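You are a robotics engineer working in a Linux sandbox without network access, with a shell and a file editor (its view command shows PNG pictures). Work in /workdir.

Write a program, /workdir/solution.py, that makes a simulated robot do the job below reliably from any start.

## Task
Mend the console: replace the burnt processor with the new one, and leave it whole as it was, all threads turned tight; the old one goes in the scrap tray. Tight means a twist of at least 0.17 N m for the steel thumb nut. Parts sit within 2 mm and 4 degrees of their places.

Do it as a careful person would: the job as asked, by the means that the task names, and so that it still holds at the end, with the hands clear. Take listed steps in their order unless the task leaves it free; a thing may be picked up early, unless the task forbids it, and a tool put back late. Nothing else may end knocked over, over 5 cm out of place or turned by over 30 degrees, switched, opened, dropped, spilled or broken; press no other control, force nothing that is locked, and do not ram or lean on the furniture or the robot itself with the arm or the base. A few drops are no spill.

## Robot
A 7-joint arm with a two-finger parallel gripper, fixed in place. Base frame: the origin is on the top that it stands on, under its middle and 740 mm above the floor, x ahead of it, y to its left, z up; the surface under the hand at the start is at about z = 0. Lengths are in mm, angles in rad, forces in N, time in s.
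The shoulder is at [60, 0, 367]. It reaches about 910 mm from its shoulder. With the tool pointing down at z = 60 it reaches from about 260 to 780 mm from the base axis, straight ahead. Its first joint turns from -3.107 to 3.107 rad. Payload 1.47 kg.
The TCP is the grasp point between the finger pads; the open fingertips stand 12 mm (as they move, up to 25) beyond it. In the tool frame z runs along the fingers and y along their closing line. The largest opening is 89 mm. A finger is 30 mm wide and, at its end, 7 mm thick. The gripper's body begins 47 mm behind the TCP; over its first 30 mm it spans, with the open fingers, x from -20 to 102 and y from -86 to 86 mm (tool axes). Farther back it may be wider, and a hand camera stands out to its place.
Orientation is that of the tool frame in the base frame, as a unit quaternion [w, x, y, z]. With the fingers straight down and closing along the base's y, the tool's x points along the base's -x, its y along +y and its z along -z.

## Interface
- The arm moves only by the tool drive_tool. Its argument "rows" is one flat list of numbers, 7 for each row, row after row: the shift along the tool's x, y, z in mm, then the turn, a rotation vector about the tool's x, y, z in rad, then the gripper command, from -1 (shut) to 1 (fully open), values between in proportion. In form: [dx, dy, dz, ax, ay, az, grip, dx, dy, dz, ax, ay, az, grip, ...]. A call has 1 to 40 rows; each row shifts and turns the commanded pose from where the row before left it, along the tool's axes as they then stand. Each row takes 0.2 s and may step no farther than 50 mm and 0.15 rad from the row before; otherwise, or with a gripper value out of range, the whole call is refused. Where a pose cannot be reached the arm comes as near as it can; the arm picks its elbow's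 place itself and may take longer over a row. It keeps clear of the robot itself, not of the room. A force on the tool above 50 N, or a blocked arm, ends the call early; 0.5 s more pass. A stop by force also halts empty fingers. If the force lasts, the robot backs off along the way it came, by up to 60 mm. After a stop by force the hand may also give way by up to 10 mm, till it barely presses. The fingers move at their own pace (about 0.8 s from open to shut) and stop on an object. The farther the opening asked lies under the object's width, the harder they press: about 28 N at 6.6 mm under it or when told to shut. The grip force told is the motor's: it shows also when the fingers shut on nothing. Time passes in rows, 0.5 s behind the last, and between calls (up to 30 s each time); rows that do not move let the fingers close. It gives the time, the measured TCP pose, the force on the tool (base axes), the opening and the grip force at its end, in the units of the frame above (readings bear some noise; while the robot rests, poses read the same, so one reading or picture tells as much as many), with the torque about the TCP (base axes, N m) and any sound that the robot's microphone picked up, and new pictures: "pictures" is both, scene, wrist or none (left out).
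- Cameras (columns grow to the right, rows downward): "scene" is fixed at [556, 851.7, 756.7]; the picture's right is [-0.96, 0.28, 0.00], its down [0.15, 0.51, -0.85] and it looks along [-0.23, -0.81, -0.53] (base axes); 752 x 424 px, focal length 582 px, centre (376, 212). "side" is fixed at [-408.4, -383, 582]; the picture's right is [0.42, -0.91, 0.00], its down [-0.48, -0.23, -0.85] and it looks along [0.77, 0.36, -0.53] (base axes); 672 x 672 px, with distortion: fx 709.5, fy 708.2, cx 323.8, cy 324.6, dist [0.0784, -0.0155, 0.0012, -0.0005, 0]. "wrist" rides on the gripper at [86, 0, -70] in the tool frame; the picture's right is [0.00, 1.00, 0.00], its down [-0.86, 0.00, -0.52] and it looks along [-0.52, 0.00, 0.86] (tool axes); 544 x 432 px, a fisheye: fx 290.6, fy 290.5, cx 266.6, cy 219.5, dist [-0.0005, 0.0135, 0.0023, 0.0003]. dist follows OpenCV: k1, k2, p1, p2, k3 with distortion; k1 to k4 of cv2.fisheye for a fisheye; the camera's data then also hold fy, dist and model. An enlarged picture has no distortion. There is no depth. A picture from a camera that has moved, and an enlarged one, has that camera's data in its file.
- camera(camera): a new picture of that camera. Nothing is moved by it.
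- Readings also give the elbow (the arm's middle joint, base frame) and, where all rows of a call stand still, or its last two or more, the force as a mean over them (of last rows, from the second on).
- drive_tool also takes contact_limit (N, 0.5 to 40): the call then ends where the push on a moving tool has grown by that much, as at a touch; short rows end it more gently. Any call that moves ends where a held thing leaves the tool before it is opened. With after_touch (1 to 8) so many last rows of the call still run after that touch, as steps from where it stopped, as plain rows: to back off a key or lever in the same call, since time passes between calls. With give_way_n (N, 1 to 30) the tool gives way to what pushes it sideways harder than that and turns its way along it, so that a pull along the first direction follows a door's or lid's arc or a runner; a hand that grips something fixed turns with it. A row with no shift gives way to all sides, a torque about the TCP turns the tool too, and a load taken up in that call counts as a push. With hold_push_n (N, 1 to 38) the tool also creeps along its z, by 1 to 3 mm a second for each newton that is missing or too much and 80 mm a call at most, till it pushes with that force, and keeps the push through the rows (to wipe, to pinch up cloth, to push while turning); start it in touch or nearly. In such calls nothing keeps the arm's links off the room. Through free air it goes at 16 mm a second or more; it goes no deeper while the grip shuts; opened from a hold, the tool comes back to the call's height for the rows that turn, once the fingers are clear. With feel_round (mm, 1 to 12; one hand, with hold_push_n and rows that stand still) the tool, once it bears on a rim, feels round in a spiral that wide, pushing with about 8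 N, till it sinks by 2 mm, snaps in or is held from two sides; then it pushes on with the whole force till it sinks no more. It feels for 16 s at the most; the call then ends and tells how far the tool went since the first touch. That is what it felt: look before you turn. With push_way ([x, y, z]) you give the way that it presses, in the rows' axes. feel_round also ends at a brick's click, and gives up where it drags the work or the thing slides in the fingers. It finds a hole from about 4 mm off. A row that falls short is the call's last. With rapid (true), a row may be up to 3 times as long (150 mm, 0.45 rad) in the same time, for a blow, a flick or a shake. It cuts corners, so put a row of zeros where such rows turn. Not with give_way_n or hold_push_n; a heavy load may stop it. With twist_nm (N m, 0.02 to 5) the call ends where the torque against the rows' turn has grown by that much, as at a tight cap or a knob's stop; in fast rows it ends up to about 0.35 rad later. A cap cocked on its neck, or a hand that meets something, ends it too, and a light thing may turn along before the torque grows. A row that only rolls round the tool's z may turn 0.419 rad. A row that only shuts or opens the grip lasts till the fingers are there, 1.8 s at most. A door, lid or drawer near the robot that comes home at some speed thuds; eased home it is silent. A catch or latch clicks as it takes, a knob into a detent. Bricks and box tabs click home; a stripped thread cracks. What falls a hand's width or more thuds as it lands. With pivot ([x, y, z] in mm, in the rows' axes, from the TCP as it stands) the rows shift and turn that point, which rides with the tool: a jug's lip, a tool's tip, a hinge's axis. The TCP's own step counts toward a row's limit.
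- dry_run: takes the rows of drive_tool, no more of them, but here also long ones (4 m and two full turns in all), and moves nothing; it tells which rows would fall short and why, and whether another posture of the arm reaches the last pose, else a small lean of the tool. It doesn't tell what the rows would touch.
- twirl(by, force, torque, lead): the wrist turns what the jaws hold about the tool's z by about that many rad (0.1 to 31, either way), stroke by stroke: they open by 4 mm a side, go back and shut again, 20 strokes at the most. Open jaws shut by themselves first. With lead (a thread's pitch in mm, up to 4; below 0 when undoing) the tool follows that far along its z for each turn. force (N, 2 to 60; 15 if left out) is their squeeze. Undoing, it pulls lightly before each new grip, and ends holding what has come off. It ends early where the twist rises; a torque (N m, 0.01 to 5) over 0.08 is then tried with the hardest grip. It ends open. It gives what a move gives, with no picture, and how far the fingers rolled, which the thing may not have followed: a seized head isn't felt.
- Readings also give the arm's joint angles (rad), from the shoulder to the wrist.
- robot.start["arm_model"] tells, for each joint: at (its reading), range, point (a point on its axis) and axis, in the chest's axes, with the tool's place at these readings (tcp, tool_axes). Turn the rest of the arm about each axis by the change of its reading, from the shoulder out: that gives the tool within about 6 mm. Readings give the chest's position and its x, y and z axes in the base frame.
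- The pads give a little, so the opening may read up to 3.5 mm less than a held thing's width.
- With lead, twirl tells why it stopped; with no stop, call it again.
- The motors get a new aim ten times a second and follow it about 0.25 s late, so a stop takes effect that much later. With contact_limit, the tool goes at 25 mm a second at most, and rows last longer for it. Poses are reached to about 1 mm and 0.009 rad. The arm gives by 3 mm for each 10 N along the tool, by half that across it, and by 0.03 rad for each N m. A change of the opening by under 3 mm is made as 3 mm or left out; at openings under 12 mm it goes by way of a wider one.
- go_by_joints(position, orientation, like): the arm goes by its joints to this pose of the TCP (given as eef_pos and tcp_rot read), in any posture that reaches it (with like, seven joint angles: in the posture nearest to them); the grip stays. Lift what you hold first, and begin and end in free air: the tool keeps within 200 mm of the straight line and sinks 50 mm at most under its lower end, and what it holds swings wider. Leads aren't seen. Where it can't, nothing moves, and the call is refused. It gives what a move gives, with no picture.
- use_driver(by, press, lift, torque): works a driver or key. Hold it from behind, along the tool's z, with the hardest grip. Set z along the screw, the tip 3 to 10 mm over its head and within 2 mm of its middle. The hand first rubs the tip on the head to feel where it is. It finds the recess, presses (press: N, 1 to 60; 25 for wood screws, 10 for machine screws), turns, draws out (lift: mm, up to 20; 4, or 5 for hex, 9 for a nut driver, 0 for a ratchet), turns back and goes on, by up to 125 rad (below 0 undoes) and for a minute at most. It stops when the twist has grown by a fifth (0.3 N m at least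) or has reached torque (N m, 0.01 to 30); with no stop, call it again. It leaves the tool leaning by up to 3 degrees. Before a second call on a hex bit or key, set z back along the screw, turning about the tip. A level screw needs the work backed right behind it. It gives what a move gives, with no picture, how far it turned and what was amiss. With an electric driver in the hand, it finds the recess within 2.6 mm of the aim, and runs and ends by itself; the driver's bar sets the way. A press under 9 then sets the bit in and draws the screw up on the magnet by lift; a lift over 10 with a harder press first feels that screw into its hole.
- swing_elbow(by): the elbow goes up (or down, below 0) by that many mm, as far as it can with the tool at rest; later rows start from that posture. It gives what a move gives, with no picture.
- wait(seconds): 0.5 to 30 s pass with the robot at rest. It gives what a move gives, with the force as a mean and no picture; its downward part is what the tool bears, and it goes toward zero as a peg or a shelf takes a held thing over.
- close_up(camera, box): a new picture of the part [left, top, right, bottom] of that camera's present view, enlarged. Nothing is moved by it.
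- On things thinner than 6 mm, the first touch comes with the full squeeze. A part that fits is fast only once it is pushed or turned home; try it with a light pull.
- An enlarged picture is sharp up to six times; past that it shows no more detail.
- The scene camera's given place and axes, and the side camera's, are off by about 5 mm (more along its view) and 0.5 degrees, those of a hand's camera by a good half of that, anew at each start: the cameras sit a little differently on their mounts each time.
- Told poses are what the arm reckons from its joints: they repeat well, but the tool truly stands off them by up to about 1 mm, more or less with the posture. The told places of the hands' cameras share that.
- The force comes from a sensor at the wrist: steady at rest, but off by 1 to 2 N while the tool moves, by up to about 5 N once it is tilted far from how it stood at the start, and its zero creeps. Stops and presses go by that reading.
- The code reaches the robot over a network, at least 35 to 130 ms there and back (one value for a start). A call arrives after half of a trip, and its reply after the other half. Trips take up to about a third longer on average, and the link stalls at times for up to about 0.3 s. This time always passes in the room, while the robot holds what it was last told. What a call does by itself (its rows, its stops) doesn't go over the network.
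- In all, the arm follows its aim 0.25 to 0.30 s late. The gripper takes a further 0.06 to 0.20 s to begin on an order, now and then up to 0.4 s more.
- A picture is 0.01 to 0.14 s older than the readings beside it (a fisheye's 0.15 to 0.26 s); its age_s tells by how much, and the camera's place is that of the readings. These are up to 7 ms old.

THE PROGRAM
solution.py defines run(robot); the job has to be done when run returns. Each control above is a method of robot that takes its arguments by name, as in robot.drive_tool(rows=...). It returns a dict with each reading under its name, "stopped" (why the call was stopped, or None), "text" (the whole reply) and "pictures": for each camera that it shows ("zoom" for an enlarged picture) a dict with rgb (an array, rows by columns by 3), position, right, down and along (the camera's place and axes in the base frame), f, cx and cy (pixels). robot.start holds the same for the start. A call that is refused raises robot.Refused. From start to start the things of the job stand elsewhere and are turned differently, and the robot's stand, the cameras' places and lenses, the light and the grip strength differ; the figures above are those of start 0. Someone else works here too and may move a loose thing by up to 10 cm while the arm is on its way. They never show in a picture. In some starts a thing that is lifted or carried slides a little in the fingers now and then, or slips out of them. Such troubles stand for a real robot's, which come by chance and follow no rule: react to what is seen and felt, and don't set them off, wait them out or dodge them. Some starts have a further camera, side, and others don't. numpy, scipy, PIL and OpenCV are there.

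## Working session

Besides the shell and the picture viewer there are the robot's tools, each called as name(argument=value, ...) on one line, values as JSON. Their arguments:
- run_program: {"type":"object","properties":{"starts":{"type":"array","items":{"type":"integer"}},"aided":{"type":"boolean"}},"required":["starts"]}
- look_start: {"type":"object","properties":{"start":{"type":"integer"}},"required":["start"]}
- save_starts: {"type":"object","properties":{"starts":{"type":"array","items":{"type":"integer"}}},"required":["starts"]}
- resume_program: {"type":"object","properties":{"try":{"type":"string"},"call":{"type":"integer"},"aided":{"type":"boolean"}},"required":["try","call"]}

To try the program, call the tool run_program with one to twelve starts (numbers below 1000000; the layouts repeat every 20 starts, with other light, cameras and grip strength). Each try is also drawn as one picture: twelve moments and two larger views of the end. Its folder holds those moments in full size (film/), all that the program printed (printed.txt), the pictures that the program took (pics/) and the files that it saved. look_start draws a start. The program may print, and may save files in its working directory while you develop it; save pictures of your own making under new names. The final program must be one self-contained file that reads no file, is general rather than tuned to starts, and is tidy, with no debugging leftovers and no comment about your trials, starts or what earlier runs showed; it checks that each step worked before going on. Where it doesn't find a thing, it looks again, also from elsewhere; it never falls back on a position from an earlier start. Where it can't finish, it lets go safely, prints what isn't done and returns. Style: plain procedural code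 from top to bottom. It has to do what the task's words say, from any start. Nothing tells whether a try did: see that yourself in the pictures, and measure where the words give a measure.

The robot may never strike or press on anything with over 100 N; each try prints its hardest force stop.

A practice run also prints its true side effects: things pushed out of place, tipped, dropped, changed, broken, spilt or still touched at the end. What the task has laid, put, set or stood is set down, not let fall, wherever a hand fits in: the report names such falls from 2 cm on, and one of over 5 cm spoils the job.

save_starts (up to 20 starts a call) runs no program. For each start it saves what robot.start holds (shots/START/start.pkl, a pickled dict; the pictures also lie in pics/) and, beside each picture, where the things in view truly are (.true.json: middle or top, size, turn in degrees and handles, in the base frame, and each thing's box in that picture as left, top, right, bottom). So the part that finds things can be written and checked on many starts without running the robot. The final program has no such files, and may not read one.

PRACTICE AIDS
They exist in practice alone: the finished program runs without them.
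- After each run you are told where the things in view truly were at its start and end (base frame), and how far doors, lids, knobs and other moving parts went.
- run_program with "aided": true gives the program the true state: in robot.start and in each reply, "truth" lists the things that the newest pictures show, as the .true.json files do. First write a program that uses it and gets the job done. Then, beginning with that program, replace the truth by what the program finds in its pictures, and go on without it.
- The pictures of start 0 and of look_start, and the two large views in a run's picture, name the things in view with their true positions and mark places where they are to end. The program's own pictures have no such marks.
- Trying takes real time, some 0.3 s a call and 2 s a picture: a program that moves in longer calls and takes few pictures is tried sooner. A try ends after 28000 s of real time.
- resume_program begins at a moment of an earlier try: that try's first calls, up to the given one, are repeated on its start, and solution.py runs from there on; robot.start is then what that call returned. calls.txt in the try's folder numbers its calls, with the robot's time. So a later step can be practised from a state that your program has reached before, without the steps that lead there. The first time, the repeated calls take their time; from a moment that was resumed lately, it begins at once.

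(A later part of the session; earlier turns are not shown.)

```bash
cd /workdir && for d in runs/029_*; do echo == $d; grep "TIPPED\|REAL\|SETUP\|> tip\|Stuck\|out of reach\|blocked\|left the\|fingers 0 w0" $d/log.txt | sed 's/ T\[[^]]*, 76.0\][^ ]*//' | cut -c1-130 | awk '/SETUP|REAL/{printf "\n%s ", $3; next} {$1="";$2=""; printf "%s;", $0}'; echo; done
```

```text
== runs/029_start140

SETUP   > tip P(327.1,171.8,0.0 y118.8 t0.0);  TIPPED j[2.4, 0.4, -1.5, 2.7, -0.1, 0.6, -1.1] T[326.0, 173.0, 7.0]y-75.0t180;
REAL   .> tip P(329.4,172.9,0.0 y118.8 t0.0);  .TIPPED j[2.5, -0.7, -1.6, 2.6, -1.2, 1.2, -0.3] T[325.0, 176.0, 7.0]y80.0t0;
SETUP   > tip P(420.9,2.2,0.0 y-56.9 t0.0);  TIPPED j[-0.8, 0.9, 0.9, 1.7, 2.8, -1.1, -2.0] T[420.0, 6.0, 7.0]y77.0t180;
REAL   .> tip P(420.7,2.4,0.0 y-56.9 t0.0);  .TIPPED j[-0.9, 1.0, 0.9, 1.7, 2.7, -1.1, -2.0] T[418.0, 1.0, 7.0]y112.0t0;
SETUP   > tip P(489.2,10.8,0.0 y-27.2 t0.0);  TIPPED j[0.9, 1.0, -1.2, 1.8, 0.9, 1.5, -0.2] T[490.0, 12.0, 7.0]y82.0t180;
REAL   .> tip P(489.2,11.4,0.0 y-27.2 t0.0);  . fingers 0 w0.0 H(478.7,16.1,33.5 h-27.4 l60.0) F[-0.3, -0.4, 2.0] j[1.9, 1.7, -0.8, 2.3, 2.8, 0.1, -0.7];  .TIPPED j[2.0, 1.5, -1.0, 2.5, 2.6, 0.2, -0.7] T[505.0, 3.0, 7.0]y117.0t0;
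== runs/029_start141

SETUP   > tip P(585.7,-193.9,0.0 y-20.2 t0.0);  TIPPED j[-0.6, 1.1, 0.4, 1.0, -0.3, 1.6, 0.1] T[580.0, -190.0, 7.0]y115.0t180;
REAL   .> tip P(577.6,-192.2,0.0 y-20.4 t0.0);  .TIPPED j[-0.6, 1.0, 0.4, 1.1, -0.3, 1.6, 0.1] T[579.0, -193.0, 7.0]y23.0t0;
SETUP   > tip P(626.6,-191.1,0.0 y-18.8 t0.0);  .! drive_tool {'contact_limit': 3} [643.0, -196.4, 29.5] w24.6 F[-0.7, -0.6, 3.8] j[0.1 0. ] out of reach, approached;  ! drive_tool {'contact_limit': 6} [643.0, -195.5, 29.0] w31.6 F[0.2, -0.3, 1.2] j[0.1 0. ] out of reach, approached as;  ! drive_tool {} [642.5, -195.8, 48.7] w24.2 F[-0.1, -0.1, -0.7] j[0.1 0. ] out of reach, approached as far as the arm;  TIPPED j[-0.3, 1.3, 0.1, 0.6, -0.1, 1.7, 0.0] T[612.0, -193.0, 7.0]y-4.0t0;
SETUP   > tip P(627.5,-193.6,0.0 y-18.8 t0.0);  ! drive_tool {'contact_limit': 6} [642.1, -198.8, 29.7] w31.6 F[-0.2, -0.6, -0.1] j[-0.2 -0. ] out of reach, approache;  ! drive_tool {} [642.5, -199.1, 48.8] w24.6 F[-0.4, -0.5, -0.3] j[-0.1 -0. ] out of reach, approached as far as the ar;  TIPPED j[-0.3, 1.2, -0.2, 0.6, 0.1, 1.7, -0.0] T[608.0, -195.0, 7.0]y-4.0t0;
SETUP   > tip P(626.7,-192.3,0.0 y-18.8 t0.0);  TIPPED j[-0.2, 1.2, -0.5, 0.6, 0.4, 1.7, -0.1] T[626.0, -192.0, 7.0]y176.0t180;
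REAL   .> tip P(625.5,-192.1,0.0 y-18.8 t0.0);  .! drive_tool {'contact_limit': 6} [641.4, -198.7, 29.1] w31.6 F[-1.7, -1.7, 5.7] j[-0.3 -0.1] out of reach, approache;  .! drive_tool {} [640.8, -197.3, 47.5] w24.6 F[0.0, -0.3, 0.0] j[-0.2 -0. ] out of reach, approached as far as the arm;  .TIPPED j[-0.3, 1.3, -0.1, 0.6, 0.1, 1.7, -0.0] T[632.0, -172.0, 12.0]y68.0t90;
== runs/029_start142

SETUP   > tip P(165.1,554.9,0.0 y79.1 t0.0);  TIPPED j[1.2, 1.1, 0.5, 0.9, -0.4, 1.6, 0.2] T[165.0, 557.0, 7.0]y-171.0t180;
REAL   .> tip P(166.5,555.9,0.0 y79.1 t0.0);  .TIPPED j[1.2, 1.1, 0.5, 0.9, -0.4, 1.6, 0.2] T[167.0, 561.0, 7.0]y146.0t0;
SETUP   > tip P(136.4,507.0,0.0 y110.0 t0.0);  TIPPED j[1.2, 0.8, 0.5, 1.4, -0.5, 1.4, -0.1] T[137.0, 508.0, 7.0]y-115.0t180;
REAL   .> tip P(138.1,508.0,0.0 y110.0 t0.0);  .TIPPED j[1.3, 0.8, 0.3, 1.4, -0.4, 1.4, -0.2] T[137.0, 511.0, 7.0]y92.0t0;
SETUP   > tip P(137.9,459.3,0.0 y109.1 t0.0);  TIPPED j[1.0, 0.7, 0.6, 1.7, -0.6, 1.3, -0.0] T[139.0, 459.0, 7.0]y-54.0t180;
REAL   .> tip P(136.7,457.7,0.0 y109.1 t0.0);  .TIPPED j[1.0, 0.7, 0.6, 1.7, -0.6, 1.3, -0.0] T[136.0, 461.0, 7.0]y72.0t0;
== runs/029_start143

SETUP   > tip P(474.5,15.5,0.0 y-55.0 t0.0);  TIPPED j[-0.8, 1.2, 1.1, 1.5, 2.5, -1.3, -1.8] T[472.0, 15.0, 12.0]y35.0t90;  ...! drive_tool {} [486.0, -1.9, 376.5] w38.0 F[0.5, -0.1, 0.2] j[ 0.8 -2.1] out of reach, approached as far as the ar;  {name} was not found");  first nut was not found;
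== runs/029_start146

SETUP   > tip P(568.8,314.1,0.0 y31.7 t0.0);  TIPPED j[0.7, 1.2, -0.4, 0.7, 0.3, 1.7, -0.1] T[566.0, 314.0, 7.0]y-162.0t180;
REAL   .> tip P(569.9,314.1,0.0 y31.7 t0.0);  .! drive_tool {'contact_limit': 6} [584.1, 322.8, 28.9] w31.5 F[0.1, -0.1, -0.4] j[-0.2 -0.1] out of reach, approached;  . fingers 0 w0.0 H(584.6,323.3,28.5 h31.9 l-23.3) F[0.3, -0.1, -0.2] j[0.6, 1.5, -0.2, 0.4, 0.2, 1.6, -0.1];  .TIPPED j[0.6, 1.2, -0.2, 0.6, 0.2, 1.7, -0.1] T[568.0, 313.0, 14.0]y164.0t115;
REAL   .> tip P(514.5,344.8,0.0 y37.2 t0.0);  .TIPPED j[0.8, 1.1, -0.4, 0.9, 0.3, 1.6, -0.1] T[513.0, 346.0, 7.0]y44.0t0;
SETUP   > tip P(514.3,345.4,0.0 y37.2 t0.0);  TIPPED j[0.9, 1.1, -0.5, 0.9, 0.4, 1.7, -0.2] T[512.0, 342.0, 7.0]y-127.0t180;
REAL   .> tip P(515.3,345.0,0.0 y37.2 t0.0);  .TIPPED j[0.9, 1.2, -0.5, 0.8, 0.4, 1.7, -0.2] T[517.0, 346.0, 7.0]y26.0t0;
SETUP   > tip P(516.5,347.9,0.0 y37.3 t0.0);  ! drive_tool {'contact_limit': 5} [505.6, 340.8, 80.7] w34.0 F[0.2, 0.3, -0.1] j[-1.1 -1.6] out of reach, approached a;  TIPPED j[2.0, 1.3, -1.2, 2.3, 2.9, 0.8, -1.7] T[516.0, 348.0, 7.0]y20.0t0;
== runs/029_start147

SETUP   > tip P(180.9,557.7,0.0 y77.7 t0.0);  TIPPED j[1.2, 1.1, 0.4, 0.9, -0.3, 1.7, 0.1] T[183.0, 553.0, 7.0]y-149.0t180;
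REAL   .> tip P(181.7,557.5,0.0 y77.7 t0.0);  . fingers 0 w0.0 H(179.2,545.9,33.8 h77.8 l60.1) F[-0.1, 0.1, 0.3] j[1.9, 1.3, -0.5, 2.2, 0.0, -1.2, 0.6];  .TIPPED j[1.9, 0.9, -0.6, 2.4, -0.1, -1.1, 0.5] T[186.0, 574.0, 7.0]y123.0t0;
SETUP   > tip P(115.4,589.2,0.0 y84.6 t0.0);  ! drive_tool {'contact_limit': 5} [114.1, 575.6, 61.9] w34.4 F[0.1, -0.3, 1.1] j[1.1 1.7] out of reach, approached as;  TIPPED j[0.1, 1.4, 1.2, 2.3, -2.8, 0.8, 1.6] T[115.0, 588.0, 7.0]y118.0t0;
SETUP   > tip P(115.8,589.8,0.0 y84.6 t0.0);  TIPPED j[1.5, 1.2, -0.0, 0.7, 0.0, 1.7, -0.0] T[114.0, 587.0, 7.0]y-138.0t180;
REAL   .> tip P(114.5,587.2,0.0 y84.6 t0.0);  ..! drive_tool {'contact_limit': 3} [115.3, 604.1, 45.5] w23.9 F[0.3, -0.5, -0.2] j[-0.1 -0. ] out of reach, approache;  .! drive_tool {'contact_limit': 6} [115.5, 604.1, 39.2] w31.3 F[-0.2, 0.1, 0.3] j[-0.1 -0. ] out of reach, approached;  . fingers 0 w0.0 H(115.9,604.4,36.2 h84.3 l-25.6) F[0.0, 0.0, 0.0] j[1.5, 1.5, -0.1, 0.3, 0.1, 1.7, -0.0];  .TIPPED j[1.5, 1.2, -0.0, 0.6, 0.0, 1.7, -0.0] T[136.0, 635.0, 7.0]y154.0t180;
REAL   .> tip P(97.8,642.7,0.0 y172.6 t0.0);  . fingers 0 w0.0 H(109.7,640.6,34.1 h172.8 l60.3) F[-0.2, -0.4, 1.2] j[0.8, 1.6, 0.9, 1.0, 0.0, 1.2, -2.0];  .TIPPED j[0.7, 1.4, 1.0, 1.2, 0.1, 1.2, -1.9] T[77.0, 641.0, 7.0]y-75.0t0;
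== runs/029_start155

SETUP 
== runs/029_start157

SETUP   > tip P(509.9,61.6,0.0 y-49.5 t0.0);  TIPPED j[-0.5, 1.2, 0.9, 1.2, 2.7, -1.3, -2.0] T[509.0, 60.0, 12.0]y113.0t174;  ...! drive_tool {} [522.3, 43.9, 327.1] w38.0 F[-0.3, 0.0, -0.5] j[ 0.6 -2.1] out of reach, approached as far as the a;
REAL   .> tip P(512.1,62.3,0.0 y-49.5 t0.0);  . fingers 0 w0.0 H(504.2,71.5,33.3 h-49.4 l60.0) F[1.4, -0.3, 0.3] j[0.8, 1.2, -0.0, 1.9, 1.7, -1.0, -0.1];  .TIPPED j[0.8, 0.9, -0.0, 2.1, 1.7, -1.0, -0.2] T[525.0, 46.0, 7.0]y42.0t0;
SETUP   > tip P(381.0,263.1,0.0 y125.2 t0.0);  TIPPED j[1.5, 0.3, -0.6, 2.3, -0.4, 0.7, -1.0] T[380.0, 265.0, 7.0]y-70.0t180;
REAL 
name)   was no room to turn the {name} over");  was no room to turn the first nut over;
```

```bash
cd /workdir && wc -l src/*.py && cat src/a_head.py src/e_arm.py src/f_look.py
```

```text
   35 src/a_head.py
  129 src/b_camera.py
  185 src/c_edges.py
  132 src/d_shapes.py
  136 src/e_arm.py
  294 src/f_look.py
  405 src/g_handle.py
  192 src/h_job.py
 1508 total
"""Replaces the console's burnt processor.

Things are found by fitting their edges to the hand camera's pictures. Each is looked at again right before it is
taken, and measured in the fingers before it is set down. Lengths are in mm, angles in rad, poses 4 x 4 matrices.
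"""
from contextlib import suppress
from itertools import permutations, product

import cv2
import numpy as np
from scipy.spatial.transform import Rotation

SHOULDER = np.array([60.0, 0.0, 367.0])
FULL_OPENING = 88.7
STUD_X, STUD_TOP, NUT_WIDTH = 56.0, 83.0, 24.5
PITCH, THREAD, STROKE = 0.8, 5.3, 2.8
BEARING_TORQUE, LEAST_TORQUE, TIGHTENING_TORQUE, UNDOING_TORQUE = 0.1, 0.2, 0.28, 0.6
LOW_CARRY, TRAVEL_HEIGHT, OVERVIEW_HEIGHT, CLEAR_HEIGHT = 48.0, 140.0, 310.0, 380.0
GAP = 14.0
TIPPING_LEANS = (1.05, -0.45)
WEAKEST_EDGE = 2.5
LYING, TILTED = (5, 5, 8, 0.01, 0.01, 0.05), (5, 5, 10, 0.15, 0.15, 0.1)
MAP_HALF, MAP_STEP = 360.0, 3.0

# hue and its range in degrees, least and most saturation
COLOURS = {"blue": (217, 18, 0.3, 1), "green": (145, 30, 0.2, 1), "red": (3, 14, 0.45, 1),
           "purple": (295, 35, 0.1, 0.6), "brown": (22, 28, 0.18, 0.8),
           "grey": (0, 180, 0, 0.25)}

STATE = {}


class Stuck(Exception):
    """The job cannot go on."""

# ---------------------------------------------------------------- moving the arm

def hand_pose(xyz, heading, lean=0.0):
    """The fingers down, the camera's side toward the heading; lean swings the fingertips that way."""
    return pose(xyz, heading) @ motion(turn=[np.pi, 0, 0]) @ motion(turn=[0, lean, 0])


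def heading_of(tool):
    return np.arctan2(tool[0, 1], -tool[1, 1])


def lean_of(tool):
    return np.arctan2(tool[2, 0], -tool[2, 2])


def polar(point):
    """Radius and bearing about the arm's first joint."""
    x, y = point[0] - SHOULDER[0], point[1] - SHOULDER[1]
    return np.hypot(x, y), np.arctan2(y, x)


def from_polar(radius, bearing, z):
    return np.array([SHOULDER[0] + radius * np.cos(bearing), SHOULDER[1] + radius * np.sin(bearing), z])


def roll_of(tool):
    """The last joint's angle at this pose, with the elbow up."""
    return wrap(polar(tool[:3, 3])[1] - heading_of(tool))


def in_reach(tool):
    """Whether the wrist joint, which is 247 mm behind the TCP and 76 mm off the tool's axis, is in the arm's span."""
    way, along = apply(tool, [0, 0, -247]) - SHOULDER, tool[:3, 2]
    return np.hypot(way @ along, np.linalg.norm(np.cross(way, along)) - 76) < 644


def note(reply):
    w, x, y, z = reply["tcp_rot"]
    STATE["tool"] = motion(reply["eef_pos"] + STATE["bias"], Rotation.from_quat([x, y, z, w]).as_rotvec())
    STATE["width"], STATE["joints"], STATE["load"] = reply["grip_width"], reply["joint angles"], -reply["ft_force"][2]
    return reply


def grip_command():
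    return float(np.clip(2 * STATE["opening"] / FULL_OPENING - 1, -1, 1))


def drive(robot, targets, step=45.0, **options):
    """Moves the tool in straight lines through the poses; tells whether it got there."""
    rows, passed = [], [STATE["aim"]]
    for target in targets:
        shift = target[:3, 3] - passed[-1][:3, 3]
        turn = Rotation.from_matrix(passed[-1][:3, :3].T @ target[:3, :3]).as_rotvec()
        count = int(max(np.linalg.norm(shift) / step, np.linalg.norm(turn) / 0.14)) + 1
        for _ in range(count):
            row = np.r_[passed[-1][:3, :3].T @ shift, turn] / count
            rows.append([*map(float, row), grip_command()])
            passed.append(passed[-1] @ motion(row[:3], row[3:]))
    for first in range(0, len(rows), 40):
        reply = note(robot.drive_tool(rows=sum(rows[first:first + 40], []), **options))
        if reply["stopped"] or any(key.startswith("out of reach") for key in reply):
            STATE["aim"] = STATE["tool"]
            return False
    in_step = np.linalg.norm(passed[-1][:3, 3] - STATE["tool"][:3, 3]) < 3.5
    STATE["aim"] = passed[-1] if in_step else STATE["tool"]
    return True


def set_fingers(robot, opening):
    STATE["opening"] = opening
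    if note(robot.drive_tool(rows=[0, 0, 0, 0, 0, 0, grip_command()]))["stopped"]:
        STATE["aim"] = STATE["tool"]


def roll(robot, by, step=0.41, **options):
    """Turns the hand about its own axis; gives the reason why it stopped short, if it did."""
    count = int(abs(by) / step) + 1
    rows = [0, 0, 0, 0, 0, float(by) / count, grip_command()] * count
    stopped = note(robot.drive_tool(rows=rows, **options))["stopped"] or ""
    STATE["aim"] = STATE["tool"] if stopped else STATE["aim"] @ motion(turn=[0, 0, by])
    return stopped


def rise(robot, height):
    if STATE["aim"][2, 3] < height - 1:
        drive(robot, [raised(STATE["aim"], height - STATE["aim"][2, 3])], 30)


def poses_along(points, target, height):
    """Poses at the height over the points, on which the hand rolls and leans evenly from its pose to the target's."""
    start = STATE["aim"]
    wrist = STATE["joints"][6] + wrap(roll_of(start) - STATE["joints"][6])
    turns = np.linspace([wrist, lean_of(start)], [roll_of(target), lean_of(target)], len(points))
    return [hand_pose([*point[:2], height], polar(point)[1] - turn, lean) for point, (turn, lean) in zip(points, turns)]


def travel(robot, target, height):
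    """Goes up to the height, round the base to above the target, and down to it; tells whether it got there."""
    a, b = polar(STATE["aim"][:3, 3]), polar(target[:3, 3])
    length = np.hypot(b[0] - a[0], max(a[0], b[0]) * (b[1] - a[1]))
    turn = abs(b[1] - a[1]) + abs(roll_of(target) - STATE["joints"][6])
    points = [from_polar(*place, 0) for place in np.linspace(a, b, int(max(length / 43, turn / 0.135)) + 2)]
    return drive(robot, [*poses_along(points, target, max(height, target[2, 3], STATE["aim"][2, 3])), target])


def line_up(robot, target):
    """Brings the measured pose onto a target close by; the arm heeds small corrections only as part of a move."""
    drive(robot, [target], 15)
    for _ in range(4):
        note(robot.wait(seconds=0.5))
        turn = Rotation.from_matrix(target[:3, :3] @ STATE["tool"][:3, :3].T).as_rotvec()
        if distance(target, STATE["tool"]) < 0.35 and abs(turn[2]) < 0.005:
            break
        aim = motion(turn=0.8 * turn) @ STATE["aim"]
        aim[:3, 3] = STATE["aim"][:3, 3] + 0.8 * (target[:3, 3] - STATE["tool"][:3, 3])
        drive(robot, [raised(aim, 3), aim])


def lower(robot, by, limit, step=4.0):
    """Goes straight down, or up, till a touch; tells whether it went the whole way."""
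    return drive(robot, [raised(STATE["aim"], -by)], step, contact_limit=limit)


def untwist_arm(robot, allowed):
    """Brings the arm into its plain posture, high over the bench, if upper arm or forearm has rolled too far."""
    bearing = float(polar(STATE["aim"][:3, 3])[1])
    plain = [bearing, -0.3, 0.0, 2.2, 0.0, 1.2, 0.0]
    for radius in (360, 460):
        if max(abs(STATE["joints"][2]), abs(STATE["joints"][4])) < allowed:
            return
        high = hand_pose(from_polar(radius, bearing, CLEAR_HEIGHT), bearing)
        travel(robot, high, CLEAR_HEIGHT)
        x, y, z, w = map(float, Rotation.from_matrix(high[:3, :3]).as_quat())
        with suppress(robot.Refused):
            note(robot.go_by_joints(position=high[:3, 3].tolist(), orientation=[w, x, y, z], like=plain))
            STATE["aim"] = high
# ---------------------------------------------------------------- finding things

def place_of(name):
    """Where a thing is thought to be: in the hand, on its seat or on its own."""
    if name == STATE["held"]:
        return STATE["tool"] @ STATE["in_hand"]
    if name in STATE["seated"]:
        return STATE["places"]["console"] @ THINGS[name]["seat"]
    return STATE["places"][name]


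def others(name):
    """The known things but this one, as pairs of shape and pose."""
    return [(THINGS[other], place_of(other)) for other in STATE["places"] if other != name]


def covers_for(name):
    return [(shape["boxes"], T) for shape, T in others(name)]


def hand_view(picture):
    return dict(make_view(picture, True), tool=STATE["tool"], hand=[(hand_boxes(STATE["width"]), STATE["tool"])])


def look_wide(robot):
    note(robot.wait(seconds=0.5))
    return hand_view(robot.camera(camera="wrist")["pictures"]["wrist"])


def look_at(robot, shape, T, margin=12.0):
    """An enlarged picture of the hand camera round the shape at T."""
    note(robot.wait(seconds=0.5))
    lens = dict(STATE["lens"], told=STATE["tool"] @ STATE["mount"])
    points = apply(T, shape["edges"][::3, :3])
    pixels = project(lens, np.vstack([points + margin * step for step in np.vstack([np.eye(3)[:2], -np.eye(3)[:2]])]))
    low, high = (np.clip(corner, (70, 8), (470, 408)) for corner in (pixels.min(0), pixels.max(0)))
    half = np.clip((high - low).max() / 2, 45, 175)
    middle = np.clip((low + high) / 2, half, np.array(lens["rgb"].shape[1::-1]) - half)
    box = [int(x) for x in (*(middle - half), *(middle + half))]
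    return hand_view(robot.close_up(camera="wrist", box=box)["pictures"]["zoom"])


def coloured_right(view, shape, T):
    """Whether a round or square thing, whose edges alone could deceive, shows its colour at T."""
    if shape["period"] >= np.pi:
        return True
    colour, spots = shape["colours"][0]
    points = apply(T, spots)
    pixels = project(view, points)
    pixels = pixels[inside(view, pixels) & ~behind(view, points, view["hand"])].astype(int)
    return len(pixels) > 0 and has_colour(view["rgb"], colour)[pixels[:, 1], pixels[:, 0]].mean() > 0.3


def turns_of(shape):
    """The yaws at which the shape is sought."""
    return np.arange(0, shape["period"], max(3.5 / shape["radius"], 0.05)) if shape["period"] else np.zeros(1)


def best_fit(view, shape, guesses, spread, covers, least=0.6):
    """The pose near one of the guesses that the picture confirms best, or None."""
    fits = [fit_pose(view, shape, T, spread, covers) for T in guesses]
    fits = [(T, share) for T, share in fits if share > least and coloured_right(view, shape, T)]
    return max(fits, key=lambda fit: fit[1])[0] if fits else None


def at_rest(view, shape, T, covers):
    """The pose made exact by the level that the thing lies on, where the picture bears that out."""
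    ray = T[:3, 3] - camera_pose(view)[:3, 3]
    drop = min((level - T[2, 3] for level in shape["levels"]), key=abs)
    if abs(drop) > 0.03 * abs(ray[2]):
        return T
    guess = pose(T[:3, 3] + ray * drop / ray[2], yaw_of(T))
    flat, share = fit_pose(view, shape, guess, (2, 2, 0.05, 0.001, 0.001, 0.03), covers, (2, 1.5, 0.8))
    return flat if share > agreement(view, shape, T, covers) - 0.15 else T


def find_in(view, name, guess, reach, spread=LYING):
    """The pose of a thing that the picture shows within reach of the guess, or None."""
    shape, covers = THINGS[name], covers_for(name)
    T = None if shape["keyed"] else best_fit(view, shape, [guess], spread, covers, 0.8)
    if T is None:
        yaws = np.linspace(-0.4, 0.4, 41) if name == "console" else wrap(turns_of(shape), shape["period"] or 1)
        guesses = [guess, *scan(view, shape, guess, reach, yaws, 3)]
        if shape["keyed"]:
            guesses = [T @ pose([0, 0, 0], k * np.pi / 2) for T in guesses for k in range(4)]
        else:
            guesses += [guess @ pose([x, y, 0]) for x, y in ring(0, 0, 6, 0, count=8)[:, :2]]
        T = best_fit(view, shape, guesses, spread, covers, 0.6 if name == "console" else 0.72)
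    return T if T is None or name == "console" else at_rest(view, shape, T, covers)


def find_fallen(robot, name, point):
    """Looks near the point for a part that lies tilted or on top of something; gives its pose or None."""
    shape, covers = THINGS[name], covers_for(name)
    if "seat" not in shape:
        return None
    view = look_at(robot, shape, pose([*point[:2], 20]), 70)
    tilts = [(0, 0, 0), *ring(0, 0, 0.22, 0, count=6)[:, :3], *ring(0, 0, 0.48, 0, count=12)[:, :3]]
    guesses = [T for level in (10, 35, 60) for tilt in tilts
               for T in scan(view, shape, motion([*point[:2], level], tilt), 90, turns_of(shape), 1)]
    fits = [fit_pose(view, shape, T, TILTED, covers, (6, 4, 2.5, 1.5)) for T in guesses]
    turns = np.arange(4) * np.pi / 2 if shape["keyed"] else [0]
    likeliest = [T @ pose([0, 0, 0], turn) for T, _ in sorted(fits, key=lambda fit: -fit[1])[:5] for turn in turns]
    return best_fit(view, shape, likeliest, TILTED, covers, 0.72)


def side_up(view, name, guess, reach):
    """The shape, upright or upturned, that a nut within reach of the guess shows."""
    guesses = [guess, *scan(view, UPRIGHT_NUT, guess, reach, [0], 2)]
    upright, upturned = (max(fit_pose(view, shape, T, LYING, covers_for(name))[1] for T in guesses)
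                         for shape in (UPRIGHT_NUT, UPTURNED_NUT))
    return UPTURNED_NUT if upturned > max(upright, 0.72) else UPRIGHT_NUT


def sight(robot, name, guess, reach, spread=LYING):
    """Looks from where the hand is for a thing within reach of the guess; gives its pose or None."""
    view = look_at(robot, THINGS[name], guess, reach)
    if name in NUTS:
        THINGS[name].update(side_up(view, name, guess, reach))
    return find_in(view, name, guess, reach, spread)


def levelled(T):
    return pose(T[:3, 3], yaw_of(T))


def viewpoint(point, heading, height):
    """A pose in reach from which the hand camera sees the point."""
    radius, bearing = polar(point)
    lean = np.clip((radius - 680) / 250, 0, 0.7)
    if lean > 0 or abs(wrap(bearing - heading)) > 2.2:
        heading = bearing
    return hand_pose(from_polar(np.clip(radius, 200 if height < 200 else 280, 690), bearing, height), heading, lean)


def console_in(view, guess, reach, yaws):
    """The whole console's pose or None. Until the hand camera is calibrated, it may seem too near or too far."""
    guesses = [T for up in range(-18, 19, 6) for T in scan(view, WHOLE_CONSOLE, raised(guess, up), reach, yaws, 3)]
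    return best_fit(view, WHOLE_CONSOLE, guesses, (5, 5, 5, 0.015, 0.015, 0.05), ())


def find_console(robot):
    """Takes the fixed cameras' word for where the console is, and looks there from above."""
    views = [make_view(picture, camera == "wrist") for camera, picture in robot.start["pictures"].items()]
    for attempt in range(4):
        fits = [fit_pose(view, WHOLE_CONSOLE, T, (8, 8, 5, 0.01, 0.01, 0.08), reaches=(8, 5, 3, 2)) for view in views
                for T in scan(view, WHOLE_CONSOLE, pose([*SHOULDER[:2], 0]), 720, np.arange(0, 2 * np.pi, 0.1), 3)]
        for guess, _ in sorted(fits, key=lambda fit: -fit[1])[:2]:
            untwist_arm(robot, 0.3)
            travel(robot, viewpoint(guess[:3, 3], yaw_of(guess), OVERVIEW_HEIGHT + 40), CLEAR_HEIGHT)
            view = look_at(robot, WHOLE_CONSOLE, guess, 100)
            T = console_in(view, pose([*guess[:2, 3], 0]), 180, np.arange(0, 2 * np.pi, 0.05))
            if T is not None:
                return pose([*T[:2, 3], 0], yaw_of(T))
        bearing = polar(STATE["aim"][:3, 3])[1]
        travel(robot, viewpoint(from_polar(350, bearing + 0.5 * (-1) ** attempt, 0), bearing, 420), 420)
        views = [look_wide(robot)] + [make_view(robot.camera(camera=camera)["pictures"][camera], False)
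                                      for camera in robot.start["pictures"] if camera != "wrist"]
    raise Stuck("the console was not found")


def track_console(robot):
    """Measures the console anew from where the hand is; tells whether it is where it was thought to be."""
    before = STATE["places"]["console"]
    T = sight(robot, "console", before, 15, (3, 3, 0.5, 0.002, 0.002, 0.03))
    if T is None:
        T = sight(robot, "console", before, 120, (3, 3, 1, 0.003, 0.003, 0.05))
    if T is None:
        T = search(robot, "console")
    STATE["places"]["console"] = levelled(T)
    return distance(T, before) < 6 and abs(wrap(yaw_of(T) - yaw_of(before))) < 0.1


def fit_mount(views):
    """Fits the hand camera's error and the console's place to the views; tells whether they all agree."""
    console = place_of("console")
    seen = [console_in(view, console, 40, np.linspace(-0.1, 0.1, 11)) for view in views]
    if any(T is None for T in seen):
        return False
    parts = [(name, np.linalg.inv(console) @ place_of(name)) for name in ("console", "fan", *NUTS)]

    def placed(x):
        STATE["mount_error"] = motion(x[:3], x[3:6])
        STATE["places"]["console"] = console @ pose([x[6], x[7], 0], x[8])
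        return place_of("console")

    def gaps(x):
        return np.concatenate([edge_gaps(match, shape, placed(x) @ seat) for match, shape, seat in matches])

    x = np.zeros(9)
    for tolerance, reach in ((10, 1.5), (1, 1.5), (0.3, 1), (0.3, 0.8)):
        matches = [(match_edges(view, THINGS[name], T @ seat, reach, covers_for(name)), THINGS[name], seat)
                   for view, T in zip(views, seen) for name, seat in parts]
        x = robust_fit(gaps, x, (3, 3, 5, 0.008, 0.008, 0.008, 10, 10, 0.03), tolerance)
        seen = [placed(x)] * len(views)
    return all(agreement(view, THINGS["console"], placed(x), covers_for("console")) > 0.6 for view in views)


def fit_bias(views):
    """Fits by how much the told TCP stands sideways off the place that the camera's told poses give it."""
    slopes = np.vstack([np.hstack([view["tool"][:3, :3], np.eye(3)[:, :2]]) for view in views])
    gaps = np.concatenate([view["told"][:3, 3] - view["tool"][:3, 3] for view in views])
    STATE["bias"][:2] = np.linalg.lstsq(slopes, gaps, rcond=None)[0][3:]
    STATE["tool"], STATE["aim"] = (pose(STATE["bias"]) @ STATE[key] for key in ("tool", "aim"))


def calibrate(robot):
    """Finds how the hand camera sits on its mount, from views of the console with the hand turned several ways."""
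    for attempt in range(3):
        console, views = place_of("console"), []
        for height, turn in ((230, 0.0), (160, -2.0), (160, 0.9), (160, 0.0)):
            travel(robot, viewpoint(console[:3, 3], yaw_of(console) + turn + 0.2 * attempt, height), height)
            views.append(look_at(robot, THINGS["console"], console))
        if fit_mount(views):
            fit_bias(views)
            return
        STATE["mount_error"] = np.eye(4)
        STATE["places"]["console"] = find_console(robot)
    raise Stuck("the hand camera could not be calibrated")


def spot_in(robot, view, name, centre):
    """Seeks a thing in a wide picture and checks each likely place in an enlarged one; gives its pose or None."""
    shape = THINGS[name]
    twins = [place_of(other) for other in set(NUTS) - {name} - STATE["seated"] if name in NUTS]
    for level in (0,) if name in ("console", "tray") else (3, 18):
        for guess in scan(view, shape, pose([*centre[:2], level], yaw_of(place_of("console"))), 330, turns_of(shape)):
            if not coloured_right(view, shape, guess) or fit_pose(view, shape, guess, LYING)[1] < 0.35:
                continue
            T = sight(robot, name, guess, 12)
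            if T is not None and all(distance(T, twin) > 15 for twin in twins):
                return T
    return None


def lookouts():
    """Points round the console from above which the whole work place is seen."""
    offsets = [(190, 60, 0), (-120, 60, 0), (40, 190, 0), (-300, 20, 0), (230, -40, 0), (0, 0, 0)]
    return apply(place_of("console"), offsets)


def search(robot, name):
    """Looks for a thing from several places, first where it was last, and there also for one that has fallen."""
    last = [STATE["places"][name][:3, 3]] * 2 if name in STATE["places"] else []
    for k, point in enumerate([*last, *lookouts()]):
        travel(robot, viewpoint(point, yaw_of(place_of("console")) + 1.6 * (k == 1), 230), 230)
        T = spot_in(robot, look_wide(robot), name, point)
        if T is None and k < len(last):
            T = find_fallen(robot, name, point)
        if T is not None:
            return T
    raise Stuck(f"the {name} was not found")


def bench_in(view):
    """Which cells of the bench's map the picture shows bare."""
    half, frame = (MAP_HALF, MAP_HALF), STATE["map_frame"]
    rgb, seen = top_view(view, frame, half, MAP_STEP, 0)
    gx, gy = gradients(np.log(rgb + 10), 0.8)
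    smooth = np.hypot(gx, gy).max(2) < 0.03
    grey = (rgb.min(2) > 0.86 * rgb.max(2)) & (rgb.mean(2) > 70) & (rgb.mean(2) < 200)
    eye = camera_pose(view)[:3, 3]
    seen &= np.linalg.norm(grid_points(frame, half, MAP_STEP, 0) - eye, axis=2) < 2 * eye[2]
    return smooth & grey & (cv2.erode(seen.astype(np.uint8), np.ones((5, 5), np.uint8)) > 0)


def cells_near(points, radius):
    """The cells of the bench's map within the radius of the points' hull."""
    cells = np.round((apply(np.linalg.inv(STATE["map_frame"]), points)[:, :2] + MAP_HALF) / MAP_STEP).astype(np.int32)
    mask = cv2.fillConvexPoly(np.zeros(STATE["bench"].shape, np.uint8), cv2.convexHull(cells), 1)
    return cv2.distanceTransform(1 - mask, cv2.DIST_L2, 3) <= radius / MAP_STEP


def survey(robot):
    """Finds the tray and the new processor, and maps where the bench is bare and where nothing tall can stand."""
    STATE["map_frame"], bare = place_of("console"), False
    for point in lookouts()[:3]:
        travel(robot, viewpoint(point, yaw_of(place_of("console")), OVERVIEW_HEIGHT), OVERVIEW_HEIGHT)
        view = look_wide(robot)
        bare = bare | bench_in(view)
        for name in ("new processor", "tray"):
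            T = None if name in STATE["places"] else spot_in(robot, view, name, point)
            if T is not None:
                STATE["places"][name] = levelled(T)
    for name in ("new processor", "tray"):
        if name not in STATE["places"]:
            STATE["places"][name] = levelled(search(robot, name))
    wide = cv2.morphologyEx(bare.astype(np.uint8), cv2.MORPH_OPEN, np.ones((5, 5), np.uint8))
    _, patches = cv2.connectedComponents(wide)
    rim = np.round((outline(rectangle(0, -14, 135, 98), 0)[:, :2] + MAP_HALF) / MAP_STEP).astype(int)
    STATE["bench"] = np.isin(patches, patches[rim[:, 1], rim[:, 0]]) & (patches > 0)
    known = [cells_near(apply(T, shape["edges"][:, :3]), 45) for shape, T in others(None)]
    STATE["low"] = np.any([STATE["bench"], *known], 0)
```

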